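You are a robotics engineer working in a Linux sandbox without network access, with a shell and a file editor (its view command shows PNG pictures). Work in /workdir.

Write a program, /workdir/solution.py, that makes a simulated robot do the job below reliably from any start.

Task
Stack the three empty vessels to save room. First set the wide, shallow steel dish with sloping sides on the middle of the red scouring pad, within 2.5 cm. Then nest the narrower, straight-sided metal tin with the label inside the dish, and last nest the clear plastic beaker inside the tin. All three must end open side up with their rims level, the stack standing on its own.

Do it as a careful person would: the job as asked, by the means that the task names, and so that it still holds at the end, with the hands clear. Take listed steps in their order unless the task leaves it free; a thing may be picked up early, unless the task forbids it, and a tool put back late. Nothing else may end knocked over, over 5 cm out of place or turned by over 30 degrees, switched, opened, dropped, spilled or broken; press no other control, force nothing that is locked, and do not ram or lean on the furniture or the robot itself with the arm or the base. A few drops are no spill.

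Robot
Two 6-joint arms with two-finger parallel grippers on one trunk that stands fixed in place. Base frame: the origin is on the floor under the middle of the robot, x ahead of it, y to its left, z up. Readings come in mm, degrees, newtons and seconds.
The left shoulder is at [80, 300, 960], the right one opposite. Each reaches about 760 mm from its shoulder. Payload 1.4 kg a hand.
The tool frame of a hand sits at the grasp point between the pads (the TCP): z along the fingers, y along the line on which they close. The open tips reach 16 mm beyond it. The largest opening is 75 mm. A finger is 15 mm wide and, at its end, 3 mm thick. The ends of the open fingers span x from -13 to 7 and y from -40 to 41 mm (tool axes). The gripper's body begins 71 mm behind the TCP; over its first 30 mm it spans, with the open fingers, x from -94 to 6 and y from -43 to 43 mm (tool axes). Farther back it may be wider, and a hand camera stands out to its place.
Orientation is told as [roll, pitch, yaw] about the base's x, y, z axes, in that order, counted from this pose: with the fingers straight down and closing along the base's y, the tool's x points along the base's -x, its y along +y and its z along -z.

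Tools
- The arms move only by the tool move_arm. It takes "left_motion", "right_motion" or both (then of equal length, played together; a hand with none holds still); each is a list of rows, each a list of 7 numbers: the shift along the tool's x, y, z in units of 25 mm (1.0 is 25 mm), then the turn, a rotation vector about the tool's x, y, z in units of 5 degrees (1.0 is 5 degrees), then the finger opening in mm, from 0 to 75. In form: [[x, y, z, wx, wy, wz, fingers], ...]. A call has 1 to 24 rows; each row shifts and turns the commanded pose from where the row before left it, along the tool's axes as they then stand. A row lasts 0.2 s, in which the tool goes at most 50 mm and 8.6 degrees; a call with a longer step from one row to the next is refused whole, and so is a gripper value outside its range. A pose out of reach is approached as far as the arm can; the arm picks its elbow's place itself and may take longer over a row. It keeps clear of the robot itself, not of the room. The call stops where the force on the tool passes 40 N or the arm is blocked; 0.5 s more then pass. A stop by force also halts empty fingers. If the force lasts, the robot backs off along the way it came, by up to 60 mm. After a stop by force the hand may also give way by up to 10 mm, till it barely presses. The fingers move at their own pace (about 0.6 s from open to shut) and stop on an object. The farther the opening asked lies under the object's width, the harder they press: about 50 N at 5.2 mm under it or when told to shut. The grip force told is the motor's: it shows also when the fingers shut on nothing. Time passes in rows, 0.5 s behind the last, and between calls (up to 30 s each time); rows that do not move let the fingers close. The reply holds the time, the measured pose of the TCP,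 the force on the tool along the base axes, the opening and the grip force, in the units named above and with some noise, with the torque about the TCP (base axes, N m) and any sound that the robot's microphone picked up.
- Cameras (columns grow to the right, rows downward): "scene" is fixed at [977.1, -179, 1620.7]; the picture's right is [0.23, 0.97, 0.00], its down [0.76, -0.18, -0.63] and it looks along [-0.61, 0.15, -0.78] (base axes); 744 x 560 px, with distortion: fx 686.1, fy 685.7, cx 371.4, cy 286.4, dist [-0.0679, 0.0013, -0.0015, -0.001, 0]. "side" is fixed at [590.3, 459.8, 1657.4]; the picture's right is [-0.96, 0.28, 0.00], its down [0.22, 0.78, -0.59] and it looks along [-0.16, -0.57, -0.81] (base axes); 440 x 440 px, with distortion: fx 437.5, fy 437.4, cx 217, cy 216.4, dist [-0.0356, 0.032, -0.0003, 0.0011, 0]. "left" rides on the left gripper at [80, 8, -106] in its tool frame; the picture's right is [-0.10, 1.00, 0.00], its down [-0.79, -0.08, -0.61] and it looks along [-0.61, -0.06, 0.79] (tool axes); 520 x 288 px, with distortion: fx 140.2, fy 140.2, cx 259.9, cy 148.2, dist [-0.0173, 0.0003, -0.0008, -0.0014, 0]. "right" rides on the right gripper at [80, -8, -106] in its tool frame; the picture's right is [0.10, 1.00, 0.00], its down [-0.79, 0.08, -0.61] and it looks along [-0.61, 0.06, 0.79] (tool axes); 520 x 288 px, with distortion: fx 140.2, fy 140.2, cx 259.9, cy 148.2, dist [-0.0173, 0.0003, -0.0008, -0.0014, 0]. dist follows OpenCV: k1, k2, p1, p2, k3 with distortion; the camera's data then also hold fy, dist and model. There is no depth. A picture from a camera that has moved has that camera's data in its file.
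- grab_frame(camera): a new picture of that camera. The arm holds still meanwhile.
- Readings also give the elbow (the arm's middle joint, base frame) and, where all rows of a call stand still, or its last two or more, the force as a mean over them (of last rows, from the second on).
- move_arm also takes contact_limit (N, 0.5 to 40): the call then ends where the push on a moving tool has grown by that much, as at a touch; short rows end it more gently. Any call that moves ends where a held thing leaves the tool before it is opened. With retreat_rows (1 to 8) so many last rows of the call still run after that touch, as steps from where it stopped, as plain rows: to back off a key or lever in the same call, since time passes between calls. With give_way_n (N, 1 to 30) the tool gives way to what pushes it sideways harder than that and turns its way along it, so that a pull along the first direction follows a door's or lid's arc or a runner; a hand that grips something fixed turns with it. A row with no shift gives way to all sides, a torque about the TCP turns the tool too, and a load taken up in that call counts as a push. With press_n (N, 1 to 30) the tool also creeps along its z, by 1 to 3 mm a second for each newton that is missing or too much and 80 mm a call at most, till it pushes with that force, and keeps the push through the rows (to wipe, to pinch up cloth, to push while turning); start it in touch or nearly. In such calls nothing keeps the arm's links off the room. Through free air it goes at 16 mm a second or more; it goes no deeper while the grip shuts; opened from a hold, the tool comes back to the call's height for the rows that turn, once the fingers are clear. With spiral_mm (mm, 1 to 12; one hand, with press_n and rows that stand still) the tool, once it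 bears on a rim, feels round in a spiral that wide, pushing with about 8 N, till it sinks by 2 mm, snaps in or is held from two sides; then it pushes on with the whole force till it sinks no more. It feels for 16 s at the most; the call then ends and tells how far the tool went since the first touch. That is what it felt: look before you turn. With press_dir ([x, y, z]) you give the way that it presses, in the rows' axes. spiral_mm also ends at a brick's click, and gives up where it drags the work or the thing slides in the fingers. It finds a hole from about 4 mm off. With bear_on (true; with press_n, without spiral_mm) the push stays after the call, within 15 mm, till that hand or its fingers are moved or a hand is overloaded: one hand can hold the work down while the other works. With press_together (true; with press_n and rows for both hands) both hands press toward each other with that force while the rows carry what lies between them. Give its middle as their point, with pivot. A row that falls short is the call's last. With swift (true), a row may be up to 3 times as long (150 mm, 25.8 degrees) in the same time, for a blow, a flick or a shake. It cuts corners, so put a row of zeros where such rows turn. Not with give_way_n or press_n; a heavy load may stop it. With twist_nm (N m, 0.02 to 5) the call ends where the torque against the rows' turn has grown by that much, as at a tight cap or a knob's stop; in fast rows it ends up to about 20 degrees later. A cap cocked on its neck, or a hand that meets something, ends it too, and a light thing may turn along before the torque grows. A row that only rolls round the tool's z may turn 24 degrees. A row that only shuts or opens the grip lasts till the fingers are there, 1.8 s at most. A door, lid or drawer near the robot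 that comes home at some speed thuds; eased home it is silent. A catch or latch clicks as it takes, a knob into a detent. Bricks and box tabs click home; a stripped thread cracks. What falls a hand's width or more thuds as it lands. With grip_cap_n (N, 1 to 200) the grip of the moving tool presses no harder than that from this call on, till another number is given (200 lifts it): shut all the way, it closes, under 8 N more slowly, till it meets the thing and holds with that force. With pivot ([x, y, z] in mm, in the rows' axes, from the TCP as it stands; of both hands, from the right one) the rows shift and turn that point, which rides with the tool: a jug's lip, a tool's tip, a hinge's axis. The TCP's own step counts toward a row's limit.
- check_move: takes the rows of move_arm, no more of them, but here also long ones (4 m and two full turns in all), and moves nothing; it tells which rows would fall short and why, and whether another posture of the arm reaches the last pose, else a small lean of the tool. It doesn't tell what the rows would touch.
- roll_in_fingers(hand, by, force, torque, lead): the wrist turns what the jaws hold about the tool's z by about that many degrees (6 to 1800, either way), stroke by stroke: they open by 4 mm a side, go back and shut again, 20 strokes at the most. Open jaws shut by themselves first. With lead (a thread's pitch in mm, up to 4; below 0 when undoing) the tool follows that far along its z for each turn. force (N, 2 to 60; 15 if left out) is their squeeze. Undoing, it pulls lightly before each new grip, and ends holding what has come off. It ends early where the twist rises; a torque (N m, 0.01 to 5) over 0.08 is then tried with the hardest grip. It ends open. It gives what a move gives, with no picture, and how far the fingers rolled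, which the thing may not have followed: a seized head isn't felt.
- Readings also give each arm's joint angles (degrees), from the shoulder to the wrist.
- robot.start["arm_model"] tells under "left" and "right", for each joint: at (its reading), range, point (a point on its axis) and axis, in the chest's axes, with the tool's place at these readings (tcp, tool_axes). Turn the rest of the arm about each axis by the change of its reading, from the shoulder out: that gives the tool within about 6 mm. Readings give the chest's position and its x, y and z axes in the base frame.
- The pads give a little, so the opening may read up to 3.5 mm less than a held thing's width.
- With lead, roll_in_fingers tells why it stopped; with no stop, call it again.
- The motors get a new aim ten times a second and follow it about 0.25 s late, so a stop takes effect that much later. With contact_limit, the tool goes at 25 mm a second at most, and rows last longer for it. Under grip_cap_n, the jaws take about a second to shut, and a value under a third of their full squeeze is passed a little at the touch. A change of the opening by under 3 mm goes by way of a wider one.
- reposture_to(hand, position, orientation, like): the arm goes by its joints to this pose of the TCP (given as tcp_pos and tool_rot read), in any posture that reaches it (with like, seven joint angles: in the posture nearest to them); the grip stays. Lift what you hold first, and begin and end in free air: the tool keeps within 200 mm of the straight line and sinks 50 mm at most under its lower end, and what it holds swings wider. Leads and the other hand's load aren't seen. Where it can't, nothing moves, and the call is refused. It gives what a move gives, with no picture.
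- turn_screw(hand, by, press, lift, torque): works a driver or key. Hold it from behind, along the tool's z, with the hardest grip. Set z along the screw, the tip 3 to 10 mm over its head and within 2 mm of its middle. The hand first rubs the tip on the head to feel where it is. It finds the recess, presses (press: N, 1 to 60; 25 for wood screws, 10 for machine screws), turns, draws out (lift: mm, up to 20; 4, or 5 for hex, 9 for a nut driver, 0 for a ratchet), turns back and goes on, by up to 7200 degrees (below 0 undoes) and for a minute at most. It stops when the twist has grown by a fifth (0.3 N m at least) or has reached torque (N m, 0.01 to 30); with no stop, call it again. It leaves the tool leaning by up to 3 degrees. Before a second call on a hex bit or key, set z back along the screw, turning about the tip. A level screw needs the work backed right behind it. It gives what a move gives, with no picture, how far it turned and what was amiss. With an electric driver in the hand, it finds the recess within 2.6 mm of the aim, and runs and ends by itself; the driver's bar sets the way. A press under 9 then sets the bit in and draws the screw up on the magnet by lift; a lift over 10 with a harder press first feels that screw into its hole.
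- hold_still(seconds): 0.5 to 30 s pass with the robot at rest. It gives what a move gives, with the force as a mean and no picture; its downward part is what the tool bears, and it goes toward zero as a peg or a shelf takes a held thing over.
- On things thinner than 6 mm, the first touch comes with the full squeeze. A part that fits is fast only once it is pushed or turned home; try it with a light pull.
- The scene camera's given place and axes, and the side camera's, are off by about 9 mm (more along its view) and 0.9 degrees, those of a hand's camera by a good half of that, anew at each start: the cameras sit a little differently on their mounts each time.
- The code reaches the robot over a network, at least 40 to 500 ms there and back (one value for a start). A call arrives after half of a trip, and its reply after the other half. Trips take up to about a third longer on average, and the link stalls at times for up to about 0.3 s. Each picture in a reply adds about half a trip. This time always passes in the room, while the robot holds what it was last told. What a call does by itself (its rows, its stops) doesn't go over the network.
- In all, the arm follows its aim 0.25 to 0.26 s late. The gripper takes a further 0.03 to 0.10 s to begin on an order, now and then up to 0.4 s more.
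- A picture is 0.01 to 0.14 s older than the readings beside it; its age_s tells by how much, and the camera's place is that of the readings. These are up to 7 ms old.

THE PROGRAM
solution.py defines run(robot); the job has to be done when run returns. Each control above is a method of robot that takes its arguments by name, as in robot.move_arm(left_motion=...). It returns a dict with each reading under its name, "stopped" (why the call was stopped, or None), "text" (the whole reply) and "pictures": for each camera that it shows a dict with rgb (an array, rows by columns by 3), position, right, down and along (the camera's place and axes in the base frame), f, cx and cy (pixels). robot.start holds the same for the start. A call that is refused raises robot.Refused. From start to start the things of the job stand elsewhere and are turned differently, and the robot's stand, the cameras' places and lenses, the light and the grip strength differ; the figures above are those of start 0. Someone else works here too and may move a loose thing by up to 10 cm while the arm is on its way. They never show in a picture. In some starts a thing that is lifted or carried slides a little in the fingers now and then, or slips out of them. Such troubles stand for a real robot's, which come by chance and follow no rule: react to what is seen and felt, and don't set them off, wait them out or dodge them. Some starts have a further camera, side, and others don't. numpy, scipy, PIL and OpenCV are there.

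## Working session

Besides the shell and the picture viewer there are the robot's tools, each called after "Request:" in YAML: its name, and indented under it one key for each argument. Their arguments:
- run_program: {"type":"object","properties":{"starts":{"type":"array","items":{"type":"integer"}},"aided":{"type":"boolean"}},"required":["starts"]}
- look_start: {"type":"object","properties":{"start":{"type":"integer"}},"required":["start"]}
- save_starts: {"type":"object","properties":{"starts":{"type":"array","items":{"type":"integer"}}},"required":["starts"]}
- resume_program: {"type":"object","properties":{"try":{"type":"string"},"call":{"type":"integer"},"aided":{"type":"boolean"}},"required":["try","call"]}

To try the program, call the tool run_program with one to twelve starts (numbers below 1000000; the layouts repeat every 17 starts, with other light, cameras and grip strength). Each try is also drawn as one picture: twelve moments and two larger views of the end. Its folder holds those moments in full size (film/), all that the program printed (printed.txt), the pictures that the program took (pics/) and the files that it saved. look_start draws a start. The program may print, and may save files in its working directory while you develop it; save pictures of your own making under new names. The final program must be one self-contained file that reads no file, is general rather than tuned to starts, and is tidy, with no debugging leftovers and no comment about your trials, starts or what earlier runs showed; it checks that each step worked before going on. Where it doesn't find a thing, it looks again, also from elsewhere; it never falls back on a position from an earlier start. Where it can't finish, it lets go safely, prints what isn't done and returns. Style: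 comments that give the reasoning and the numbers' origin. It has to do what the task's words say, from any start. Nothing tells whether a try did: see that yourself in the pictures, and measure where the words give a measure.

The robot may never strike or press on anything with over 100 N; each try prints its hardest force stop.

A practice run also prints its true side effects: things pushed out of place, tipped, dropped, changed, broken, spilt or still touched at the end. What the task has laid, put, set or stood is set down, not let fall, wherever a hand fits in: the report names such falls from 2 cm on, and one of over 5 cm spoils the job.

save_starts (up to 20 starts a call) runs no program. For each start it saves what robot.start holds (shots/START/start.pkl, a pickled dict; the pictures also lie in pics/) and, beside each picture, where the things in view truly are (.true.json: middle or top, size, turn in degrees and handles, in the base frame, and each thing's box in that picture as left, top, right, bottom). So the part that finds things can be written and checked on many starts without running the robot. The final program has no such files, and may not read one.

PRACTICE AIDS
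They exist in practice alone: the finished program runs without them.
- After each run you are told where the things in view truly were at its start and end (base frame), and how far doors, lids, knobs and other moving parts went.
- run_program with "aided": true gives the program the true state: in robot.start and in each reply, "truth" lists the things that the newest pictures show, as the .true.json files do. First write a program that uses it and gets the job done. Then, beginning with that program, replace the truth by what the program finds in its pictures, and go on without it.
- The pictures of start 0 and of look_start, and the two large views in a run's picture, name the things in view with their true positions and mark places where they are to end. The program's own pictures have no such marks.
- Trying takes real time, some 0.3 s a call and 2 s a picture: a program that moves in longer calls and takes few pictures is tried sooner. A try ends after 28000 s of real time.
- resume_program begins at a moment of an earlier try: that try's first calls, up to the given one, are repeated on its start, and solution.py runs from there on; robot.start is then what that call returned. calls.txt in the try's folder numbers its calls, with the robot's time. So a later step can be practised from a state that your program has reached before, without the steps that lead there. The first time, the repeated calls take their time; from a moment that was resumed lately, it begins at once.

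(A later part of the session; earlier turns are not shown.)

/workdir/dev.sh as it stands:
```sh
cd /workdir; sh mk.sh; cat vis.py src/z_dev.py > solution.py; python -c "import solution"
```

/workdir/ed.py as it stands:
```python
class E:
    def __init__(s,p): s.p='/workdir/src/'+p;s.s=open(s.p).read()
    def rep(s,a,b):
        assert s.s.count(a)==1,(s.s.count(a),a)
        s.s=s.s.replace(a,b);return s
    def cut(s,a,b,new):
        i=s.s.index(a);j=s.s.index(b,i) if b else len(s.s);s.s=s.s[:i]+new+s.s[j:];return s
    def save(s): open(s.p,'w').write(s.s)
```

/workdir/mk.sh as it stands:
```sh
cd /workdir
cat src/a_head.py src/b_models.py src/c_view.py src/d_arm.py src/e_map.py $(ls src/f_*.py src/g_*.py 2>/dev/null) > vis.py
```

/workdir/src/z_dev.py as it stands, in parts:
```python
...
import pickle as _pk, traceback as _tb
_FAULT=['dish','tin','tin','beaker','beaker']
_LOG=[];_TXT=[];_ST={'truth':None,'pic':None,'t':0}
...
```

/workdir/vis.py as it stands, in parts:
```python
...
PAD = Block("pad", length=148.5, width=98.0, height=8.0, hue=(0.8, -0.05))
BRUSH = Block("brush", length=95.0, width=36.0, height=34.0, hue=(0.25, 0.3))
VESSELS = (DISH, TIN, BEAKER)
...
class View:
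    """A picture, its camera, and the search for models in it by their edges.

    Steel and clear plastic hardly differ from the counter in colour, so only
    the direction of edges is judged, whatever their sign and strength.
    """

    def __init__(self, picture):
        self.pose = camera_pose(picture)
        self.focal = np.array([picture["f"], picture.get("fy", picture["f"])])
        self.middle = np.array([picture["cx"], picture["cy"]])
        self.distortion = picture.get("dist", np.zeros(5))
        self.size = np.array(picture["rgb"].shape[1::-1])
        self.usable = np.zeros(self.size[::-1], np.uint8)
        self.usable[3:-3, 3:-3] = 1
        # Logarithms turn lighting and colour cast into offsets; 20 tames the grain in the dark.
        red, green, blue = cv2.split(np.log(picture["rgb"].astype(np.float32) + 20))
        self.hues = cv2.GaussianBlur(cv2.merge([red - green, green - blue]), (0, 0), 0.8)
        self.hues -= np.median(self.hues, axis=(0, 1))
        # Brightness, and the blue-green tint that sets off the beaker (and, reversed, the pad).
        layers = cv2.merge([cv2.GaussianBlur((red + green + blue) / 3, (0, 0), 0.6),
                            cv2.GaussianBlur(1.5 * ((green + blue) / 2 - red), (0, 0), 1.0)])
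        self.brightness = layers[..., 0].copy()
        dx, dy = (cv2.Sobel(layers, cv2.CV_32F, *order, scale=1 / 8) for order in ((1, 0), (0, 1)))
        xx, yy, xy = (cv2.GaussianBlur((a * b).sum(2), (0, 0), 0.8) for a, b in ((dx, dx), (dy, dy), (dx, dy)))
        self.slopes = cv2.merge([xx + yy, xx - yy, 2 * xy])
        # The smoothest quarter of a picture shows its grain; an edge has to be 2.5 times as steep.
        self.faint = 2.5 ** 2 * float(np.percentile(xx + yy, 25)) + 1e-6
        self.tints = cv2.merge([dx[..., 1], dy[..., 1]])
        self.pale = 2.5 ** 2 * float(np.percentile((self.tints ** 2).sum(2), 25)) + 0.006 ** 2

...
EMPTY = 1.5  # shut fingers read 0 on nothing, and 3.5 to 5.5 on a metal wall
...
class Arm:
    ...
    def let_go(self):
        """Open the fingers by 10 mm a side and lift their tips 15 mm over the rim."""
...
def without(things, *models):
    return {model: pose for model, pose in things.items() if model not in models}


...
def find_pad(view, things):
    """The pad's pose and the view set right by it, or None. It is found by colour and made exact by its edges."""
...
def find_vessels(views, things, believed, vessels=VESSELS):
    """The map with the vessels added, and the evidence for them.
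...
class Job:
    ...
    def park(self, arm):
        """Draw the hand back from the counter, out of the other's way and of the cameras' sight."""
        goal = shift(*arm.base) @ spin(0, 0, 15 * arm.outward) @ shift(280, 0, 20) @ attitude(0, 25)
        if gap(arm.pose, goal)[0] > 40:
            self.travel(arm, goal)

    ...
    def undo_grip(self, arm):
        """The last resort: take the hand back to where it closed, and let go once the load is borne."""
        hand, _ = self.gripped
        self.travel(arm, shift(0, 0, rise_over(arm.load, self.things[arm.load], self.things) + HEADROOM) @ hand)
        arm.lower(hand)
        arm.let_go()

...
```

```bash
cd /workdir && cat src/g_job.py; cat sm.py
```

```text
# -------------------------------------------------------------------- the job

STEPS = ((DISH, PAD), (TIN, DISH), (BEAKER, TIN))
# With the load right above them, the ends of the pad and half of the tin are hidden or
# out of the picture; so a support is first looked at from this far back and aside.
STAND_OFF = {PAD: 45, DISH: 0, TIN: 85}


class Job:
    def __init__(self, robot):
        self.robot = robot
        self.arms = [Arm(robot, "left"), Arm(robot, "right")]
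        self.things = {}  # the map
        self.footholds = []  # where things have stood, and so where there is counter
        self.camera_shifts = {}  # from a camera's own positions to the map's
        self.busy = None  # the arm at work
        self.gripped = None  # where its hand closed on the load, and its offset there
        self.askew, self.tilt_limit = set(), 5
        self.lenience = 0.0
        # The headings at which the hands look down: over the middle of their halves, then further in and out.
        self.posts = itertools.cycle((-7, -25, 10))

    # ---- moving about

    def travel(self, arm, goal):
        arm.follow(route(arm, goal, self.things), pace=20 if arm.load else 30)

    def park(self, arm):
        """Draw the hand back from the counter, out of the other's way and of the cameras' sight."""
        goal = shift(*arm.base) @ spin(0, 0, 15 * arm.outward) @ shift(280, 0, 20) @ attitude(0, 25)
        if gap(arm.pose, goal)[0] > 40:
            self.travel(arm, goal)

    def overlook(self, arm, heading):
        """Look down on the hand's half of the counter, from 50 mm above the finished stack."""
        arm.opening = 75.0
        # Any steeper or further out, and the wrist comes to its stop.
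        goal = shift(*arm.base[:2], 965) @ spin(0, 0, heading * arm.outward) @ shift(385, 0, 0) @ attitude(0, 12)
        self.travel(arm, goal)
        # Here the dark fingers stand out against the counter.
        arm.calibrate()
        view = arm.look()
        self.park(arm)
        return view

    # ---- mapping

    def survey(self, from_above):
        """Map the counter with the fixed cameras, and if asked with those of the hands as well."""
        for arm in self.arms:
            self.park(arm)
        views = {}
        if from_above:
            heading = next(self.posts)
            views = {arm.hand: self.overlook(arm, heading) for arm in self.arms}
        for camera in ("side", "scene"):
            if camera in self.robot.start["pictures"]:
                views[camera] = View(self.robot.grab_frame(camera=camera)["pictures"][camera])
        self.chart(views)

    def chart(self, views):
        believed = {model: pose for model, pose in self.things.items() if model in VESSELS}
        found = {camera: pair for camera, view in views.items() if (pair := find_pad(view, believed))}
        if not found:
            self.things = without(self.things, PAD)
            return
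        # Each camera is some 15 mm off in its own way, so the views are laid over each other at the pad.
        # The first map lies at their mean; later ones keep to it by the last camera in the list.
        lead, (lead_pad, _) = list(found.items())[-1]
        if lead not in self.camera_shifts:
            middle = np.mean([origin(pad) for pad, _ in found.values()], axis=0)
            self.camera_shifts[lead] = shift(*middle - origin(lead_pad))
        things = {PAD: self.camera_shifts[lead] @ lead_pad}
        aligned = [(view.moved(shift(*origin(things[PAD]) - origin(pad)) @ view.pose),
                    12 if camera in ("side", "scene") else 24) for camera, (pad, view) in reversed(found.items())]
        things, _ = find_vessels(aligned, things, believed)
        for view, _ in aligned:
            brush = None if BRUSH in things else view.spot(BRUSH, things)
            if brush is not None:
                things[BRUSH] = brush
        self.things = things
        self.footholds += [origin(pose) for pose in things.values()
                           if all(norm((origin(pose) - old)[:2]) > 25 for old in self.footholds)]

    def missing(self):
        return [model.name for model in (PAD, *VESSELS) if model not in self.things]

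    def seated(self, vessel, support):
        pose, goal = self.things[vessel], seat(vessel, support, self.things)
        # The dish may lie 25 mm off, less what the map may be wrong; the others are nested if their height says so.
        return apart(pose, goal) < (19 if vessel is DISH else 30) and abs(pose[2, 3] - goal[2, 3]) < 5 and vessel not in self.askew

    def next_move(self):
        """The vessel to move and its support (None: put it aside), or None when all is done."""
        for k, (vessel, support) in enumerate(STEPS):
            if not self.seated(vessel, support):
                for other in reversed(VESSELS[k + 1:]):
                    if any(overlap(other, self.things[other], vessel, self.things[x]) for x in (vessel, support)):
                        return other, None
                return vessel, support
        return None

    # ---- looking closely

    def insist(self, score, least, complaint):
        """Refuse a poor fit. A dull picture never gives a good one, so each refusal lowers the bar a little."""
        if score < least - self.lenience:
            self.lenience = min(self.lenience + 0.04, 0.1)
            raise Trouble(complaint)

    def search(self, arm, view, model, guess, offsets, doubt):
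        """A thing's pose in a hand's view and its score; `doubt` is that of its position at an offset."""
        others = without(self.things, *((TIN, DISH) if model is NEST else (model,)))
        if arm.load:
            others[arm.load] = arm.pose @ arm.held
        # The view is upright to 1 degree, and its heading right to 3.
        return view.find(model, guess, offsets, (doubt, doubt, doubt / 2, 1, 1, 3), others)

    def sight(self, arm, view, model, first):
        """Find a thing of the map in a hand's view and register the arm by it; tells if it was moved."""
        known = self.things[model]
        # Little of the nested tin shows from the side, so it is sought together with the dish.
        shape = NEST if model is TIN and apart(known, self.things[DISH]) < 25 else model
        # After a long way the readings may be 35 mm off, after a short one a third of that.
        # In height they are 25 off until a grip has proven the registration.
        slack, heights = 36 if first else 12, range(-24, 25, 8) if first and not arm.load else (-8, 0, 8)
        seen, score = self.search(arm, view, shape, known, disc(slack, heights), 8)
        if score < 0.5:
            # Someone may have moved it, by up to 100 mm, but not into a neighbour.
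            guess, offsets = known, disc(100 + slack, heights)
            for other, pose in without(self.things, PAD, BRUSH, arm.load).items():
                if apart(pose, known) > 25:
                    offsets = offsets[norm((origin(known) + offsets - origin(pose))[:, :2], axis=1) > other.radius]
            if model is PAD:
                guess, offsets = view.spot(PAD, without(self.things, arm.load)), disc(36, heights)
            if guess is not None:
                elsewhere, better = self.search(arm, view, shape, guess, offsets, 8)
                # The more places are tried, the better the best of them fits by chance.
                if better > max(score, 0.37) + 0.08:
                    seen, score = elsewhere, better
        self.insist(score, CHANCE + 0.04, f"the {arm.hand} camera does not see the {model.name}")
        moved = apart(seen, known) > slack + 8
        if moved:
            known = located(levelled(seen) if model is PAD else known, np.r_[origin(seen)[:2], known[2, 3]])
            self.things[model] = known
        arm.register(seen, known)
        return moved

    def check_load(self, arm, view):
        """See that the vessel is still in the fingers, and how it lies there; tells if it has swung."""
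        if arm.width < EMPTY:
            raise Trouble(f"the {arm.load.name} is not in the fingers")
        view = view.moved(arm.mount)
        # A vessel can slide along the pads and turn between them. A pinched wall also settles on them by
        # some degrees; the beaker, taken whole, keeps its tilt more exactly than a picture tells it.
        for slide, turn, roll in ((6, 0, 0) if arm.load is BEAKER else (6, 6, 5), (18, 36, 5)):
            span, starts = np.arange(-slide, slide + 1, 3), []
            offsets = grid(span, [0], span).reshape(-1, 3)
            for rolled, turned in itertools.product({-roll, 0, roll}, range(-turn, turn + 1, 6)):
                guess = spin(*rolled * arm.held[:3, 0]) @ spin(0, turned, 0) @ arm.held
                scores = view.scan(arm.load, guess, offsets, {})
                starts.append((scores.max(), shift(*offsets[scores.argmax()]) @ guess))
            starts = [arm.held] + [guess for _, guess in sorted(starts, key=lambda x: -x[0])[:5]]
            doubt = (3, 2, 3, 3, 4, 3) if turn else (3, 2, 3, 0.3, 0.3, 0.3)
            fits = [view.fit(arm.load, guess, doubt, {}, pivot=np.zeros(3)) for guess in starts]
            # Of fits that are about as good, the one with the least change is believed.
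            held, score = max(fits, key=lambda fit: fit[1] - 0.004 * sum(gap(fit[0], arm.held)))
            if score > 0.42:
                break
        self.insist(score, CHANCE, f"the {arm.load.name} does not show in the fingers")
        swing, arm.held = tilt(inv(arm.held) @ held), held
        return swing > 6

    def check_level(self):
        """Look closely at the nested tin, which can rest askew on the dish's sloping wall."""
        place = self.things[TIN]
        arm = min(self.arms, key=lambda arm: norm(origin(place) - arm.base))
        self.travel(arm, place @ spin(0, 0, arm.heading(place)) @ shift(-70, 55 * arm.outward, 80) @ attitude(0, 35))
        view = arm.look()
        self.park(arm)
        offsets, others = disc(30, range(-24, 25, 8)), without(self.things, TIN)
        nest, _ = view.find(NEST, place, offsets, (8, 8, 8, 1, 1, 1), {})
        view = view.moved(shift(*origin(place) - origin(nest)) @ view.pose)
        seen, score = max((view.find(TIN, place @ spin(*turn, 0), disc(6), (4, 4, 3, 5, 5, 5), others)
                           for turn in ((0, 0), (9, 0), (-9, 0), (0, 9), (0, -9))), key=lambda fit: fit[1])
        # The tilt is seen to about 1.5 degrees, and to twice that with the beaker in the way.
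        if score > CHANCE and tilt(seen) > self.tilt_limit + 2 * self.seated(BEAKER, TIN):
            print(f"The tin lies {tilt(seen):.0f} degrees askew.")
            self.askew, self.tilt_limit = {TIN}, self.tilt_limit + 1  # the next try makes do with a little more

    # ---- picking and placing

    def approach(self, arm, grip):
        """Bring the open fingers over a vessel by sight; gives the hand's pose to grip it, or None if it was moved."""
        vessel, arm.opening = grip.vessel, grip.opening
        _, turned = stance(arm, grip.tool, grip.opening, self.things[vessel], 0, self.things)
        goal = turned @ grip.tool
        # From behind the fingers' line and a little above, the whole vessel is in view.
        self.travel(arm, shift(0, 0, 35) @ goal @ shift(0, 0, -70))
        if self.sight(arm, arm.look(), vessel, first=True) or arm.stretch(goal) > arm.FULL_STRETCH:
            return None
        arm.settle(shift(0, 0, 38) @ goal, within=4)  # the tips are 15 mm above the rim
        return None if self.sight(arm, arm.look(), vessel, first=False) else goal

    def pick(self, arm, grip, goal):
        vessel = grip.vessel
        arm.settle(shift(0, 0, 30) @ goal)
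        arm.follow([goal], pace=8)
        arm.settle(goal, within=3)
        if gap(arm.pose, goal)[0] > 8:
            raise Trouble(f"the fingers do not get round the {vessel.name}")
        held = inv(arm.pose) @ goal @ inv(grip.tool)
        arm.set_fingers(0)
        narrowest, widest = (2.5, 12) if grip.side else (50, 66)
        if not narrowest < arm.width < widest:
            raise Trouble(f"the fingers closed to {arm.width} mm, which is not the {vessel.name}")
        # Closing has drawn the vessel into the middle between the pads.
        arm.load, arm.held = vessel, shift(0, inv(grip.tool)[1, 3] - held[1, 3], 0) @ held
        self.gripped, self.askew = (arm.pose, arm.offset), self.askew - {vessel}
        arm.rise(rise_over(vessel, self.things[vessel], self.things) + HEADROOM - 8)
        self.check_load(arm, arm.look())

    def hang_over(self, arm, place, short=0):
        """Carry the load above a place, or stop short of it and as far to the side.

        Gives the load's pose at the place, turned to suit the arm, and its rise.
        """
        rise = rise_over(arm.load, place, self.things)
        _, turned = stance(arm, inv(arm.held), arm.width, place, rise, without(self.things, arm.load))
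        if turned is None:
            raise Trouble(f"the {arm.hand} hand does not get the {arm.load.name} to its place")
        # A load beside the hand must not get between camera and support; else the nearer side is taken.
        beside = inv(arm.held)[1, 3]
        side = np.sign(-beside if abs(beside) > 20 else (inv(turned) @ arm.pose)[1, 3])
        routes = [route(arm, turned @ shift(-short, side * short * share, rise + HEADROOM - 8) @ inv(arm.held), self.things)
                  for share in (1, 0.5, 0)]
        # The step aside is not worth a climb over a neighbour.
        peaks = np.array([max(pose[2, 3] for pose in poses) for poses in routes])
        arm.follow(routes[np.argmax(peaks < peaks.min() + 15)])
        return turned, rise

    def line_up(self, arm, support):
        """Bring the load level over the middle of its support, by sight.

        Gives the load's pose when seated, or None if load or support has shifted meanwhile.
        """
        goal, rise = self.hang_over(arm, seat(arm.load, support, self.things), STAND_OFF[support])
        view = arm.look()
        if self.check_load(arm, view) | self.sight(arm, view, support, first=True):
            return None
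        over = shift(0, 0, rise) @ goal
        if STAND_OFF[support]:
            self.travel(arm, over @ inv(arm.held))
        # The tin has 6 mm of room in the dish and stays as tilted as it is put in; the others have 13 or more.
        exact = 2.0 if arm.load is TIN else 4.0
        for k in range(6):
            arm.settle(over @ inv(arm.held))
            view = arm.look()
            self.check_load(arm, view)
            if support is not PAD:  # without its ends, the pad's outline would fit anywhere along it
                seen, score = self.search(arm, view, support, self.things[support], disc(9), 3)
                if score < 0.22:  # half of the tin's rim alone gives 0.3
                    return None
                arm.register(seen, self.things[support])
            load, allowed = arm.pose @ arm.held, exact * (1 if k < 4 else 2)
            if apart(load, over) < allowed and tilt(load) < 0.75 * allowed:
                return goal
        return None

    def stack(self, arm, support):
        for _ in range(4):
            goal = self.line_up(arm, support)
            if goal is not None:
                return self.set_down(arm, goal)
        raise Trouble(f"the {arm.load.name} does not come to lie over the {support.name}")

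    def set_down(self, arm, goal):
        height = arm.lower(goal @ inv(arm.held))
        # A vessel that has caught on a rim stops 25 mm or more above its place.
        if height > 16:
            arm.rise(20)
            raise Trouble(f"the {arm.load.name} met something {height:.0f} mm above its place")
        self.things[arm.load] = goal
        arm.let_go()

    def put_back(self, arm):
        """Stand the load where it came from, or on a free place near there."""
        source, others = self.things[arm.load], without(self.things, arm.load)
        places = free_places(arm.load, self.things, self.footholds)
        if not any(overlap(arm.load, source, other, others[other]) for other in others if other in VESSELS):
            places.append(source)
        costs = [stance(arm, inv(arm.held), arm.width, place, 12, others)[0] + 0.2 * apart(place, source) for place in places]
        if min(costs, default=np.inf) < np.inf:
            self.set_down(arm, self.hang_over(arm, places[np.argmin(costs)])[0])
        else:
            self.undo_grip(arm)

    def undo_grip(self, arm):
        """The last resort: take the hand back to where it closed, and let go once the load is borne."""
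        hand, _ = self.gripped
        self.travel(arm, shift(0, 0, rise_over(arm.load, self.things[arm.load], self.things) + HEADROOM) @ hand)
        arm.lower(hand)
        arm.let_go()

    def plan(self, vessel, support):
        """Arm and grip for a move, and the free place to go to if it cannot go to the support."""
        things = self.things
        goal = support and seat(vessel, support, things)
        cost, arm, grip = best_grip(self.arms, vessel, goal, things) if support else (np.inf, None, None)
        # Handing a vessel on by way of the counter is worth it only where the direct way is tight.
        best = cost - 45, arm, grip, None
        if cost > 45:
            for place in free_places(vessel, things, self.footholds):
                if apart(place, things[vessel]) > 40:
                    cost, arm, grip = best_grip(self.arms, vessel, place, things)
                    if support and cost < best[0]:
                        cost += best_grip(self.arms, vessel, goal, {**things, vessel: place})[0]
                    best = min(best, (cost + 0.01 * apart(place, things[vessel]), arm, grip, place), key=lambda x: x[0])
        if best[1] is None:
            raise Trouble(f"no hand can move the {vessel.name} to its place")
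        return best[1:]

    def move(self, vessel, support):
        for _ in range(4):
            arm, grip, place = self.plan(vessel, support)
            for other in self.arms:
                if other is not arm:
                    self.park(other)
            self.busy = arm
            goal = self.approach(arm, grip)
            if goal is not None:
                break
        else:
            raise Trouble(f"the {vessel.name} does not stay in its place")
        print(f"The {arm.hand} hand takes the {vessel.name} " + ("aside." if place is not None else f"to the {support.name}."))
        self.pick(arm, grip, goal)
        if place is None:
            self.stack(arm, support)
        else:
            self.set_down(arm, self.hang_over(arm, place)[0])
        self.busy = None

    def recover(self):
        """After trouble: stand whatever is still held on the counter, and lift the hand clear."""
        arm = self.busy
        if arm:
            if arm.load:
                _, arm.offset = self.gripped  # a later sighting may have been wrong
                arm.set_fingers(0)  # a stop halts the fingers, so the width tells only now
            if arm.load and arm.width > EMPTY:
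                self.put_back(arm)
            else:
                arm.let_go()
                arm.offset = np.zeros(3)
            self.park(arm)
            self.busy = None

    def work(self):
        """Map the counter, move a vessel, and so on, until the map shows the finished stack."""
        unsure = True
        # Three moves do the job; the rest are for handing on and for setting things right.
        for moves_left in range(14, -1, -1):
            try:
                self.recover()
                self.survey(from_above=unsure)
                for _ in range(3):
                    if self.missing():
                        self.survey(from_above=True)
                if self.missing():
                    return
                if self.seated(TIN, DISH):
                    self.check_level()
                move = self.next_move()
                if move is None or not moves_left:
                    return
                self.move(*move)
                unsure = False
            except Trouble as trouble:
                print(f"Trouble: {trouble}.")
                unsure = True

    def leave(self):
        """Whatever has happened, end with empty hands drawn back."""
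        for arm in self.arms:
            try:
                if arm.load:
                    self.undo_grip(arm)
                self.park(arm)
            except Trouble as trouble:
                print(f"Trouble: {trouble}.")

    def undone(self):
        if self.missing():
            return [f"the {name} is not found, or not upright" for name in self.missing()]
        return [f"the {vessel.name} does not sit level in the middle of the {support.name}"
                for vessel, support in STEPS if not self.seated(vessel, support)]


def run(robot):
    job = Job(robot)
    try:
        job.work()
    finally:
        job.leave()
    print(f"Not done: {'; '.join(job.undone())}." if job.undone() else "The three vessels are stacked on the pad.")
import sys,glob,re,pickle,numpy as np,os
for d in sorted(glob.glob('runs/%s_*'%sys.argv[1]),key=lambda x:int(x.split('start')[1])):
    t=open(d+'/dev.txt').read();L=t.split('\n')
    pl=[' '.join(l.split()[2:6])+('*' if 'None' not in l else '') for l in L if ' plan ' in l]
    print(os.path.basename(d),'NS' if 'NO SIDE' in t else '',' / '.join(pl))
    lv=[re.sub(r'tin\[.*?\] ','',l.split('level ')[1]).split('beaker')[0] for l in L if ' level ' in l]
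    sc={}
    for l in L:
        m=re.search(r'sight (\w+) ([\d.]+) n\d+ (moved)?',l)
        if m: sc.setdefault(m[1]+('L' if 'load rel' in l else ''),[]).append(m[2][1:]+('m' if m[3] else ''))
    print('    ',' '.join('%s:%s'%(k,','.join(v)) for k,v in sc.items()),'| level',' ; '.join(lv))
    for l in L:
        if 'Trouble' in l or 'STOP' in l or 'askew' in l or 'Error' in l or 'PLUMB' in l: print('     !',l[:150])
```

```bash
cd /workdir && cat > e1.py <<'EOF'
from ed import E
E('g_job.py').rep('''        self.things = {}  # the map
''','''        self.things = {}  # the map
        self.believed = {}  # where each vessel was last seen or put, also if a survey has missed it since
''').rep('''        self.askew, self.tilt_limit = set(), 5
        self.lenience = 0.0
''','''        self.askew = set()  # vessels that are in their place but not level
        self.tilt_limit = 5  # of the nested tin; a well seated one lies within 3 degrees
        self.lenience = 0.0  # by how much a fit may fall short of the usual score
''').rep('''        believed = {model: pose for model, pose in self.things.items() if model in VESSELS}
        found = {camera: pair for camera, view in views.items() if (pair := find_pad(view, believed))}
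''','''        """Make the map anew from views of the counter, given by the names of their cameras."""
        self.believed.update(without(self.things, PAD, BRUSH))
        found = {camera: pair for camera, view in views.items() if (pair := find_pad(view, self.believed))}
''').rep('find_vessels(aligned, things, believed)','find_vessels(aligned, things, self.believed)').rep('''                if arm.load:
                    self.undo_grip(arm)
                self.park(arm)
''','''                if arm.load and arm.width > EMPTY:
                    self.undo_grip(arm)
                elif arm is self.busy:
                    arm.let_go()
                self.park(arm)
''').save()
E('c_view.py').rep('''    Steel and clear plastic hardly differ from the counter in colour, so only
    the direction of edges is judged, whatever their sign and strength.
''','''    Steel mirrors its surroundings and may be brighter or darker than the counter,
    so only the direction of its edges is judged. The beaker and the pad always
    differ in tint the same way, so for their borders the sign counts as well.
''').rep('''        self.tints = cv2.merge([dx[..., 1], dy[..., 1]])
''','''        # Likewise for the slope of the tint alone; 0.006 is about one grey level a pixel.
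        self.tints = cv2.merge([dx[..., 1], dy[..., 1]])
''').save()
E('z_dev.py').rep("_FAULT=['dish','tin','tin','beaker','beaker']","_FAULT=[]").save()
EOF
python e1.py && sh dev.sh && grep -n "believed" vis.py | head -20
```

```text
784:def find_vessels(views, things, believed, vessels=VESSELS):
794:    if vessel in believed:
795:        places.append(standing(vessel, origin(believed[vessel]), things))
808:        found.append((pose, evidence + 0.1 * (vessel in believed and gap(pose, believed[vessel])[0] < 20)))
815:            full, more = find_vessels(views, {**things, vessel: pose}, believed, vessels[1:])
817:    return max(maps, key=lambda x: x[1]) if maps else find_vessels(views, things, believed, vessels[1:])
966:        self.believed = {}  # where each vessel was last seen or put, also if a survey has missed it since
1017:        self.believed.update(without(self.things, PAD, BRUSH))
1018:        found = {camera: pair for camera, view in views.items() if (pair := find_pad(view, self.believed))}
1031:        things, _ = find_vessels(aligned, things, self.believed)
1121:            # Of fits that are about as good, the one with the least change is believed.
```

Request:
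run_program:
  starts: [70,71,72,73,74,75,76,77,78,79]
  aided: true

```text
start 70: the program ran to its end; ended at 287 s after 145 calls; force stops 0; side effects: none; picture: runs/016_start70/film.png
truly, at the start (base frame, mm): weighing dish middle [522.0, -25.0, 820.0], turned -122.0 degrees; scouring pad middle [505.0, 179.0, 805.0], turned 82.0 degrees; scrap tin middle [649.0, -228.0, 828.0], turned 80.0 degrees; degreaser beaker middle [556.0, 330.0, 843.0], turned -178.0 degrees; nail brush middle [575.0, 440.0, 817.0], turned -90.0 degrees; jaws drawer middle [652.0, 185.0, 687.0], slid to 0.0 (shut 0.0, open 420.0); green start button middle [736.0, -435.0, 850.0], slid to -0.0 (shut 0.0, open 4.0); black stop button middle [736.0, -485.0, 850.0], slid to -0.0 (shut 0.0, open 4.0); blue count clear button middle [736.0, -535.0, 850.0], slid to -0.0 (shut 0.0, open 4.0); collets drawer middle [652.0, 185.0, 557.0], slid to 0.0 (shut 0.0, open 420.0)
truly, at the end (base frame, mm): weighing dish middle [518.0, 174.0, 829.0], turned -99.0 degrees; scouring pad middle [506.0, 179.0, 804.0], turned 82.0 degrees; scrap tin middle [518.0, 174.0, 853.0], turned 151.0 degrees; degreaser beaker middle [526.0, 169.0, 872.0], turned 163.0 degrees; nail brush middle [575.0, 440.0, 817.0], turned -90.0 degrees; green start button middle [736.0, -435.0, 850.0], slid to -0.0 (shut 0.0, open 4.0)
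truly, parts that move: jaws drawer slides from 0 (shut) to 420 (open) mm: 0 at the start, 0 to 0 on the way, 0 at the end; green start button slides from 0 (shut) to 4 (open) mm: -0 at the start, -0 to -0 on the way, -0 at the end; black stop button slides from 0 (shut) to 4 (open) mm: -0 at the start, -0 to -0 on the way, -0 at the end; blue count clear button slides from 0 (shut) to 4 (open) mm: -0 at the start, -0 to -0 on the way, -0 at the end; collets drawer slides from 0 (shut) to 420 (open) mm: 0 at the start, 0 to 0 on the way, 0 at the end; cell light switch turns from 0 (shut) to 90 (open) degrees: 90 at the start, 90 to 90 on the way, 90 at the end
Trouble: the right arm was stopped in row 9 (right hand): the held thing left the tool; the commanded pose is now the measured one.
The three vessels are stacked on the pad.

start 71: the program ran to its end; ended at 262 s after 109 calls; force stops 0; side effects: none; picture: runs/016_start71/film.png
truly, at the start (base frame, mm): weighing dish middle [529.0, -94.0, 820.0], turned -177.0 degrees; scouring pad middle [616.0, 60.0, 805.0], turned 12.0 degrees; scrap tin middle [584.0, -332.0, 828.0], turned -6.0 degrees; degreaser beaker middle [546.0, 177.0, 843.0], turned -29.0 degrees; nail brush middle [575.0, 338.0, 817.0], turned -90.0 degrees; jaws drawer middle [652.0, 285.0, 687.0], slid to 0.0 (shut 0.0, open 420.0); green start button middle [736.0, -335.0, 850.0], slid to -0.0 (shut 0.0, open 4.0); black stop button middle [736.0, -385.0, 850.0], slid to -0.0 (shut 0.0, open 4.0); blue count clear button middle [736.0, -435.0, 850.0], slid to -0.0 (shut 0.0, open 4.0); cell light switch middle [732.0, -506.0, 852.0], turned to 90.0 degrees (shut 0.0, open 90.0); console emergency stop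 middle [719.0, -550.0, 935.0], slid to 0.0 (shut 0.0, open 8.0); collets drawer middle [652.0, 285.0, 557.0], slid to 0.0 (shut 0.0, open 420.0); main switch middle [732.0, -581.0, 852.0], turned to 90.0 degrees (shut 0.0, open 90.0)
truly, at the end (base frame, mm): weighing dish middle [625.0, 64.0, 829.0], turned -167.0 degrees; scouring pad middle [617.0, 60.0, 804.0], turned 12.0 degrees; scrap tin middle [625.0, 64.0, 853.0], turned 64.0 degrees; degreaser beaker middle [633.0, 59.0, 872.0], turned -42.0 degrees; nail brush middle [575.0, 338.0, 817.0], turned -90.0 degrees; black stop button middle [736.0, -385.0, 850.0], slid to -0.0 (shut 0.0, open 4.0); green start button middle [736.0, -335.0, 850.0], slid to -0.0 (shut 0.0, open 4.0); console emergency stop middle [719.0, -550.0, 935.0], slid to 0.0 (shut 0.0, open 8.0); blue count clear button middle [736.0, -435.0, 850.0], slid to -0.0 (shut 0.0, open 4.0); jaws drawer middle [652.0, 285.0, 687.0], slid to 0.0 (shut 0.0, open 420.0); cell light switch middle [732.0, -506.0, 852.0], turned to 90.0 degrees (shut 0.0, open 90.0)
truly, parts that move: jaws drawer slides from 0 (shut) to 420 (open) mm: 0 at the start, 0 to 0 on the way, 0 at the end; green start button slides from 0 (shut) to 4 (open) mm: -0 at the start, -0 to -0 on the way, -0 at the end; black stop button slides from 0 (shut) to 4 (open) mm: -0 at the start, -0 to -0 on the way, -0 at the end; blue count clear button slides from 0 (shut) to 4 (open) mm: -0 at the start, -0 to -0 on the way, -0 at the end; cell light switch turns from 0 (shut) to 90 (open) degrees: 90 at the start, 90 to 90 on the way, 90 at the end; console emergency stop slides from 0 (shut) to 8 (open) mm: 0 at the start, 0 to 0 on the way, 0 at the end; collets drawer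 slides from 0 (shut) to 420 (open) mm: 0 at the start, 0 to 0 on the way, 0 at the end; main switch turns from 0 (shut) to 90 (open) degrees: 90 at the start, 90 to 90 on the way, 90 at the end
The three vessels are stacked on the pad.

start 72: the program ran to its end; ended at 285 s after 134 calls; force stops 0; side effects: none; picture: runs/016_start72/film.png
truly, at the start (base frame, mm): weighing dish middle [667.0, -269.0, 820.0], turned -26.0 degrees; scouring pad middle [584.0, -75.0, 805.0], turned -22.0 degrees; scrap tin middle [675.0, -446.0, 828.0], turned -98.0 degrees; degreaser beaker middle [559.0, 90.0, 843.0], turned -178.0 degrees; nail brush middle [625.0, 183.0, 817.0], turned -90.0 degrees; jaws drawer middle [702.0, 235.0, 687.0], slid to 0.0 (shut 0.0, open 420.0); green start button middle [786.0, -385.0, 850.0], slid to -0.0 (shut 0.0, open 4.0); black stop button middle [786.0, -435.0, 850.0], slid to -0.0 (shut 0.0, open 4.0); blue count clear button middle [786.0, -485.0, 850.0], slid to -0.0 (shut 0.0, open 4.0)
truly, at the end (base frame, mm): weighing dish middle [590.0, -77.0, 829.0], turned -2.0 degrees; scouring pad middle [585.0, -75.0, 804.0], turned -22.0 degrees; scrap tin middle [590.0, -77.0, 853.0], turned -44.0 degrees; degreaser beaker middle [596.0, -79.0, 872.0], turned 167.0 degrees; nail brush middle [625.0, 183.0, 817.0], turned -90.0 degrees
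truly, parts that move: jaws drawer slides from 0 (shut) to 420 (open) mm: 0 at the start, 0 to 0 on the way, 0 at the end; green start button slides from 0 (shut) to 4 (open) mm: -0 at the start, -0 to -0 on the way, -0 at the end; black stop button slides from 0 (shut) to 4 (open) mm: -0 at the start, -0 to -0 on the way, -0 at the end; blue count clear button slides from 0 (shut) to 4 (open) mm: -0 at the start, -0 to -0 on the way, -0 at the end; cell light switch turns from 0 (shut) to 90 (open) degrees: 90 at the start, 90 to 90 on the way, 90 at the end; console emergency stop slides from 0 (shut) to 8 (open) mm: 0 at the start, 0 to 0 on the way, 0 at the end; main switch turns from 0 (shut) to 90 (open) degrees: 90 at the start, 90 to 90 on the way, 90 at the end; narrow cupboard door turns from 0 (shut) to 100 (open) degrees: 0 at the start, 0 to 0 on the way, 0 at the end
Trouble: the right arm was stopped in row 9 (right hand): the held thing left the tool; the commanded pose is now the measured one.
The three vessels are stacked on the pad.

start 73: the program ran to its end; ended at 242 s after 125 calls; force stops 0; side effects: none; picture: runs/016_start73/film.png
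truly, at the start (base frame, mm): weighing dish middle [602.0, -21.0, 820.0], turned -80.0 degrees; scouring pad middle [589.0, 195.0, 805.0], turned 96.0 degrees; scrap tin middle [553.0, -205.0, 828.0], turned -150.0 degrees; degreaser beaker middle [710.0, 464.0, 843.0], turned 142.0 degrees; nail brush middle [625.0, 490.0, 817.0], turned -90.0 degrees; jaws drawer middle [702.0, 235.0, 687.0], slid to 0.0 (shut 0.0, open 420.0); green start button middle [786.0, -385.0, 850.0], slid to -0.0 (shut 0.0, open 4.0); black stop button middle [786.0, -435.0, 850.0], slid to -0.0 (shut 0.0, open 4.0); blue count clear button middle [786.0, -485.0, 850.0], slid to -0.0 (shut 0.0, open 4.0)
truly, at the end (base frame, mm): weighing dish middle [594.0, 194.0, 829.0], turned -65.0 degrees; scouring pad middle [590.0, 195.0, 804.0], turned 96.0 degrees; scrap tin middle [594.0, 194.0, 853.0], turned -114.0 degrees; degreaser beaker middle [599.0, 192.0, 872.0], turned 106.0 degrees; nail brush middle [625.0, 490.0, 817.0], turned -90.0 degrees
truly, parts that move: jaws drawer slides from 0 (shut) to 420 (open) mm: 0 at the start, 0 to 0 on the way, 0 at the end; green start button slides from 0 (shut) to 4 (open) mm: -0 at the start, -0 to -0 on the way, -0 at the end; black stop button slides from 0 (shut) to 4 (open) mm: -0 at the start, -0 to -0 on the way, -0 at the end; blue count clear button slides from 0 (shut) to 4 (open) mm: -0 at the start, -0 to -0 on the way, -0 at the end; collets drawer slides from 0 (shut) to 420 (open) mm: 0 at the start, 0 to 0 on the way, 0 at the end; narrow cupboard door turns from 0 (shut) to 100 (open) degrees: 0 at the start, 0 to 0 on the way, 0 at the end
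The three vessels are stacked on the pad.

start 74: the program ran to its end; ended at 238 s after 106 calls; force stops 0; side effects: none; picture: runs/016_start74/film.png
truly, at the start (base frame, mm): weighing dish middle [648.0, -365.0, 820.0], turned 55.0 degrees; scouring pad middle [632.0, -132.0, 805.0], turned 108.0 degrees; scrap tin middle [500.0, -505.0, 828.0], turned 164.0 degrees; degreaser beaker middle [501.0, -11.0, 843.0], turned 111.0 degrees; nail brush middle [575.0, 129.0, 817.0], turned -90.0 degrees; jaws drawer middle [652.0, 185.0, 687.0], slid to 0.0 (shut 0.0, open 420.0); green start button middle [736.0, -435.0, 850.0], slid to -0.0 (shut 0.0, open 4.0); black stop button middle [736.0, -485.0, 850.0], slid to -0.0 (shut 0.0, open 4.0); blue count clear button middle [736.0, -535.0, 850.0], slid to -0.0 (shut 0.0, open 4.0); collets drawer middle [652.0, 185.0, 557.0], slid to 0.0 (shut 0.0, open 420.0)
truly, at the end (base frame, mm): weighing dish middle [640.0, -126.0, 829.0], turned 83.0 degrees; scouring pad middle [633.0, -132.0, 804.0], turned 108.0 degrees; scrap tin middle [640.0, -127.0, 853.0], turned -145.0 degrees; degreaser beaker middle [642.0, -125.0, 872.0], turned 97.0 degrees; nail brush middle [575.0, 129.0, 817.0], turned -90.0 degrees; green start button middle [736.0, -435.0, 850.0], slid to -0.0 (shut 0.0, open 4.0); black stop button middle [736.0, -485.0, 850.0], slid to -0.0 (shut 0.0, open 4.0)
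truly, parts that move: jaws drawer slides from 0 (shut) to 420 (open) mm: 0 at the start, 0 to 0 on the way, 0 at the end; green start button slides from 0 (shut) to 4 (open) mm: -0 at the start, -0 to -0 on the way, -0 at the end; black stop button slides from 0 (shut) to 4 (open) mm: -0 at the start, -0 to -0 on the way, -0 at the end; blue count clear button slides from 0 (shut) to 4 (open) mm: -0 at the start, -0 to -0 on the way, -0 at the end; collets drawer slides from 0 (shut) to 420 (open) mm: 0 at the start, 0 to 0 on the way, 0 at the end; cell light switch turns from 0 (shut) to 90 (open) degrees: 90 at the start, 90 to 90 on the way, 90 at the end; console emergency stop slides from 0 (shut) to 8 (open) mm: 0 at the start, 0 to 0 on the way, 0 at the end; main switch turns from 0 (shut) to 90 (open) degrees: 90 at the start, 90 to 90 on the way, 90 at the end
The three vessels are stacked on the pad.

start 75: the program ran to its end; ended at 226 s after 105 calls; force stops 0; side effects: none; picture: runs/016_start75/film.png
truly, at the start (base frame, mm): weighing dish middle [574.0, -141.0, 820.0], turned 45.0 degrees; scouring pad middle [551.0, 84.0, 805.0], turned 45.0 degrees; scrap tin middle [553.0, -304.0, 828.0], turned 7.0 degrees; degreaser beaker middle [647.0, 226.0, 843.0], turned 161.0 degrees; nail brush middle [575.0, 338.0, 817.0], turned -90.0 degrees; jaws drawer middle [652.0, 285.0, 687.0], slid to 0.0 (shut 0.0, open 420.0); green start button middle [736.0, -335.0, 850.0], slid to -0.0 (shut 0.0, open 4.0); black stop button middle [736.0, -385.0, 850.0], slid to -0.0 (shut 0.0, open 4.0); blue count clear button middle [736.0, -435.0, 850.0], slid to -0.0 (shut 0.0, open 4.0); cell light switch middle [732.0, -506.0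, 852.0], turned to 90.0 degrees (shut 0.0, open 90.0); console emergency stop middle [719.0, -550.0, 935.0], slid to 0.0 (shut 0.0, open 8.0); collets drawer middle [652.0, 285.0, 557.0], slid to 0.0 (shut 0.0, open 420.0); main switch middle [732.0, -581.0, 852.0], turned to 90.0 degrees (shut 0.0, open 90.0)
truly, at the end (base frame, mm): weighing dish middle [554.0, 87.0, 829.0], turned 67.0 degrees; scouring pad middle [552.0, 85.0, 804.0], turned 45.0 degrees; scrap tin middle [554.0, 87.0, 853.0], turned 39.0 degrees; degreaser beaker middle [556.0, 89.0, 872.0], turned 144.0 degrees; nail brush middle [575.0, 338.0, 817.0], turned -90.0 degrees; green start button middle [736.0, -335.0, 850.0], slid to -0.0 (shut 0.0, open 4.0); blue count clear button middle [736.0, -435.0, 850.0], slid to -0.0 (shut 0.0, open 4.0); console emergency stop middle [719.0, -550.0, 935.0], slid to 0.0 (shut 0.0, open 8.0); jaws drawer middle [652.0, 285.0, 687.0], slid to 0.0 (shut 0.0, open 420.0)
truly, parts that move: jaws drawer slides from 0 (shut) to 420 (open) mm: 0 at the start, 0 to 0 on the way, 0 at the end; green start button slides from 0 (shut) to 4 (open) mm: -0 at the start, -0 to -0 on the way, -0 at the end; black stop button slides from 0 (shut) to 4 (open) mm: -0 at the start, -0 to -0 on the way, -0 at the end; blue count clear button slides from 0 (shut) to 4 (open) mm: -0 at the start, -0 to -0 on the way, -0 at the end; cell light switch turns from 0 (shut) to 90 (open) degrees: 90 at the start, 90 to 90 on the way, 90 at the end; console emergency stop slides from 0 (shut) to 8 (open) mm: 0 at the start, 0 to 0 on the way, 0 at the end; collets drawer slides from 0 (shut) to 420 (open) mm: 0 at the start, 0 to 0 on the way, 0 at the end; main switch turns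 from 0 (shut) to 90 (open) degrees: 90 at the start, 90 to 90 on the way, 90 at the end
The three vessels are stacked on the pad.

start 76: the program ran to its end; ended at 312 s after 120 calls; force stops 0; side effects: none; picture: runs/016_start76/film.png
truly, at the start (base frame, mm): weighing dish middle [550.0, -80.0, 820.0], turned 170.0 degrees; scouring pad middle [571.0, 74.0, 805.0], turned -19.0 degrees; scrap tin middle [440.0, -281.0, 828.0], turned 74.0 degrees; degreaser beaker middle [551.0, 254.0, 843.0], turned 18.0 degrees; nail brush middle [570.0, 370.0, 817.0], turned -90.0 degrees; jaws drawer middle [602.0, 235.0, 687.0], slid to 0.0 (shut 0.0, open 420.0); green start button middle [686.0, -385.0, 850.0], slid to -0.0 (shut 0.0, open 4.0); black stop button middle [686.0, -435.0, 850.0], slid to -0.0 (shut 0.0, open 4.0); blue count clear button middle [686.0, -485.0, 850.0], slid to -0.0 (shut 0.0, open 4.0); cell light switch middle [682.0, -556.0, 852.0], turned to 90.0 degrees (shut 0.0, open 90.0); collets drawer middle [602.0, 235.0, 557.0], slid to 0.0 (shut 0.0, open 420.0); console emergency stop middle [669.0, -600.0, 935.0], slid to 0.0 (shut 0.0, open 8.0); main switch middle [682.0, -631.0, 852.0], turned to 90.0 degrees (shut 0.0, open 90.0)
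truly, at the end (base frame, mm): weighing dish middle [570.0, 82.0, 829.0], turned 142.0 degrees; scouring pad middle [571.0, 75.0, 804.0], turned -19.0 degrees; scrap tin middle [571.0, 82.0, 853.0], turned 91.0 degrees; degreaser beaker middle [575.0, 80.0, 872.0], turned 0.0 degrees; nail brush middle [570.0, 370.0, 817.0], turned -90.0 degrees; green start button middle [686.0, -385.0, 850.0], slid to -0.0 (shut 0.0, open 4.0); black stop button middle [686.0, -435.0, 850.0], slid to -0.0 (shut 0.0, open 4.0); console emergency stop middle [669.0, -600.0, 935.0], slid to 0.0 (shut 0.0, open 8.0); jaws drawer middle [602.0, 235.0, 687.0], slid to 0.0 (shut 0.0, open 420.0); cell light switch middle [682.0, -556.0, 852.0], turned to 90.0 degrees (shut 0.0, open 90.0)
truly, parts that move: jaws drawer slides from 0 (shut) to 420 (open) mm: 0 at the start, 0 to 0 on the way, 0 at the end; green start button slides from 0 (shut) to 4 (open) mm: -0 at the start, -0 to -0 on the way, -0 at the end; black stop button slides from 0 (shut) to 4 (open) mm: -0 at the start, -0 to -0 on the way, -0 at the end; blue count clear button slides from 0 (shut) to 4 (open) mm: -0 at the start, -0 to -0 on the way, -0 at the end; cell light switch turns from 0 (shut) to 90 (open) degrees: 90 at the start, 90 to 90 on the way, 90 at the end; collets drawer slides from 0 (shut) to 420 (open) mm: 0 at the start, 0 to 0 on the way, 0 at the end; console emergency stop slides from 0 (shut) to 8 (open) mm: 0 at the start, 0 to 0 on the way, 0 at the end; main switch turns from 0 (shut) to 90 (open) degrees: 90 at the start, 90 to 90 on the way, 90 at the end
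Trouble: the left camera does not see the dish.
The three vessels are stacked on the pad.

start 77: the program ran to its end; ended at 227 s after 111 calls; force stops 0; side effects: none; picture: runs/016_start77/film.png
truly, at the start (base frame, mm): weighing dish middle [518.0, -261.0, 820.0], turned -10.0 degrees; scouring pad middle [589.0, -101.0, 805.0], turned 23.0 degrees; scrap tin middle [558.0, -426.0, 828.0], turned 161.0 degrees; degreaser beaker middle [586.0, 29.0, 843.0], turned 97.0 degrees; nail brush middle [575.0, 135.0, 817.0], turned -90.0 degrees; jaws drawer middle [652.0, 185.0, 687.0], slid to 0.0 (shut 0.0, open 420.0); green start button middle [736.0, -435.0, 850.0], slid to -0.0 (shut 0.0, open 4.0); black stop button middle [736.0, -485.0, 850.0], slid to -0.0 (shut 0.0, open 4.0); blue count clear button middle [736.0, -535.0, 850.0], slid to -0.0 (shut 0.0, open 4.0); collets drawer middle [652.0, 185.0, 557.0], slid to 0.0 (shut 0.0, open 420.0)
truly, at the end (base frame, mm): weighing dish middle [596.0, -100.0, 829.0], turned 10.0 degrees; scouring pad middle [591.0, -101.0, 804.0], turned 23.0 degrees; scrap tin middle [595.0, -100.0, 853.0], turned -174.0 degrees; degreaser beaker middle [600.0, -99.0, 872.0], turned 86.0 degrees; nail brush middle [575.0, 135.0, 817.0], turned -90.0 degrees; green start button middle [736.0, -435.0, 850.0], slid to -0.0 (shut 0.0, open 4.0); black stop button middle [736.0, -485.0, 850.0], slid to -0.0 (shut 0.0, open 4.0)
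truly, parts that move: jaws drawer slides from 0 (shut) to 420 (open) mm: 0 at the start, 0 to 0 on the way, 0 at the end; green start button slides from 0 (shut) to 4 (open) mm: -0 at the start, -0 to -0 on the way, -0 at the end; black stop button slides from 0 (shut) to 4 (open) mm: -0 at the start, -0 to -0 on the way, -0 at the end; blue count clear button slides from 0 (shut) to 4 (open) mm: -0 at the start, -0 to -0 on the way, -0 at the end; collets drawer slides from 0 (shut) to 420 (open) mm: 0 at the start, 0 to 0 on the way, 0 at the end; narrow cupboard door turns from 0 (shut) to 100 (open) degrees: 0 at the start, 0 to 0 on the way, 0 at the end; cell light switch turns from 0 (shut) to 90 (open) degrees: 90 at the start, 90 to 90 on the way, 90 at the end; console emergency stop slides from 0 (shut) to 8 (open) mm: 0 at the start, 0 to 0 on the way, 0 at the end
The three vessels are stacked on the pad.

start 78: the program ran to its end; ended at 238 s after 117 calls; force stops 0; side effects: none; picture: runs/016_start78/film.png
truly, at the start (base frame, mm): weighing dish middle [651.0, 79.0, 820.0], turned -117.0 degrees; scouring pad middle [614.0, 237.0, 805.0], turned 179.0 degrees; scrap tin middle [580.0, -67.0, 828.0], turned 104.0 degrees; degreaser beaker middle [636.0, 372.0, 843.0], turned 68.0 degrees; nail brush middle [575.0, 506.0, 817.0], turned -90.0 degrees; jaws drawer middle [652.0, 285.0, 687.0], slid to 0.0 (shut 0.0, open 420.0); green start button middle [736.0, -335.0, 850.0], slid to -0.0 (shut 0.0, open 4.0); black stop button middle [736.0, -385.0, 850.0], slid to -0.0 (shut 0.0, open 4.0); blue count clear button middle [736.0, -435.0, 850.0], slid to -0.0 (shut 0.0, open 4.0); cell light switch middle [732.0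, -506.0, 852.0], turned to 90.0 degrees (shut 0.0, open 90.0); console emergency stop middle [719.0, -550.0, 935.0], slid to 0.0 (shut 0.0, open 8.0); collets drawer middle [652.0, 285.0, 557.0], slid to 0.0 (shut 0.0, open 420.0); main switch middle [732.0, -581.0, 852.0], turned to 90.0 degrees (shut 0.0, open 90.0)
truly, at the end (base frame, mm): weighing dish middle [622.0, 241.0, 829.0], turned -98.0 degrees; scouring pad middle [615.0, 237.0, 804.0], turned 179.0 degrees; scrap tin middle [622.0, 240.0, 853.0], turned 123.0 degrees; degreaser beaker middle [627.0, 238.0, 871.0], turned 55.0 degrees; nail brush middle [575.0, 506.0, 817.0], turned -90.0 degrees; black stop button middle [736.0, -385.0, 850.0], slid to -0.0 (shut 0.0, open 4.0); green start button middle [736.0, -335.0, 850.0], slid to -0.0 (shut 0.0, open 4.0); console emergency stop middle [719.0, -550.0, 935.0], slid to 0.0 (shut 0.0, open 8.0); blue count clear button middle [736.0, -435.0, 850.0], slid to -0.0 (shut 0.0, open 4.0); cell light switch middle [732.0, -506.0, 852.0], turned to 90.0 degrees (shut 0.0, open 90.0)
truly, parts that move: jaws drawer slides from 0 (shut) to 420 (open) mm: 0 at the start, 0 to 0 on the way, 0 at the end; green start button slides from 0 (shut) to 4 (open) mm: -0 at the start, -0 to -0 on the way, -0 at the end; black stop button slides from 0 (shut) to 4 (open) mm: -0 at the start, -0 to -0 on the way, -0 at the end; blue count clear button slides from 0 (shut) to 4 (open) mm: -0 at the start, -0 to -0 on the way, -0 at the end; cell light switch turns from 0 (shut) to 90 (open) degrees: 90 at the start, 90 to 90 on the way, 90 at the end; console emergency stop slides from 0 (shut) to 8 (open) mm: 0 at the start, 0 to 0 on the way, 0 at the end; collets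 drawer slides from 0 (shut) to 420 (open) mm: 0 at the start, 0 to 0 on the way, 0 at the end; main switch turns from 0 (shut) to 90 (open) degrees: 90 at the start, 90 to 90 on the way, 90 at the end
The three vessels are stacked on the pad.

start 79: the program ran to its end; ended at 214 s after 100 calls; force stops 0; side effects: none; picture: runs/016_start79/film.png
truly, at the start (base frame, mm): weighing dish middle [523.0, -227.0, 820.0], turned 27.0 degrees; scouring pad middle [513.0, -94.0, 805.0], turned 179.0 degrees; scrap tin middle [515.0, -380.0, 828.0], turned -66.0 degrees; degreaser beaker middle [608.0, 36.0, 843.0], turned 56.0 degrees; nail brush middle [575.0, 205.0, 817.0], turned -90.0 degrees; jaws drawer middle [652.0, 235.0, 687.0], slid to 0.0 (shut 0.0, open 420.0); green start button middle [736.0, -385.0, 850.0], slid to -0.0 (shut 0.0, open 4.0); black stop button middle [736.0, -435.0, 850.0], slid to -0.0 (shut 0.0, open 4.0); blue count clear button middle [736.0, -485.0, 850.0], slid to -0.0 (shut 0.0, open 4.0); collets drawer middle [652.0, 235.0, 557.0], slid to 0.0 (shut 0.0, open 420.0); cell light switch middle [732.0, -556.0, 852.0], turned to 90.0 degrees (shut 0.0, open 90.0); console emergency stop middle [719.0, -600.0, 935.0], slid to 0.0 (shut 0.0, open 8.0)
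truly, at the end (base frame, mm): weighing dish middle [524.0, -91.0, 829.0], turned 52.0 degrees; scouring pad middle [514.0, -94.0, 804.0], turned 179.0 degrees; scrap tin middle [524.0, -92.0, 853.0], turned -27.0 degrees; degreaser beaker middle [526.0, -95.0, 872.0], turned 40.0 degrees; nail brush middle [575.0, 205.0, 817.0], turned -90.0 degrees; green start button middle [736.0, -385.0, 850.0], slid to -0.0 (shut 0.0, open 4.0); black stop button middle [736.0, -435.0, 850.0], slid to -0.0 (shut 0.0, open 4.0); jaws drawer middle [652.0, 235.0, 687.0], slid to 0.0 (shut 0.0, open 420.0)
truly, parts that move: jaws drawer slides from 0 (shut) to 420 (open) mm: 0 at the start, 0 to 0 on the way, 0 at the end; green start button slides from 0 (shut) to 4 (open) mm: -0 at the start, -0 to -0 on the way, -0 at the end; black stop button slides from 0 (shut) to 4 (open) mm: -0 at the start, -0 to -0 on the way, -0 at the end; blue count clear button slides from 0 (shut) to 4 (open) mm: -0 at the start, -0 to -0 on the way, -0 at the end; collets drawer slides from 0 (shut) to 420 (open) mm: 0 at the start, 0 to 0 on the way, 0 at the end; cell light switch turns from 0 (shut) to 90 (open) degrees: 90 at the start, 90 to 90 on the way, 90 at the end; console emergency stop slides from 0 (shut) to 8 (open) mm: 0 at the start, 0 to 0 on the way, 0 at the end; main switch turns from 0 (shut) to 90 (open) degrees: 90 at the start, 90 to 90 on the way, 90 at the end
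The three vessels are stacked on the pad.
```

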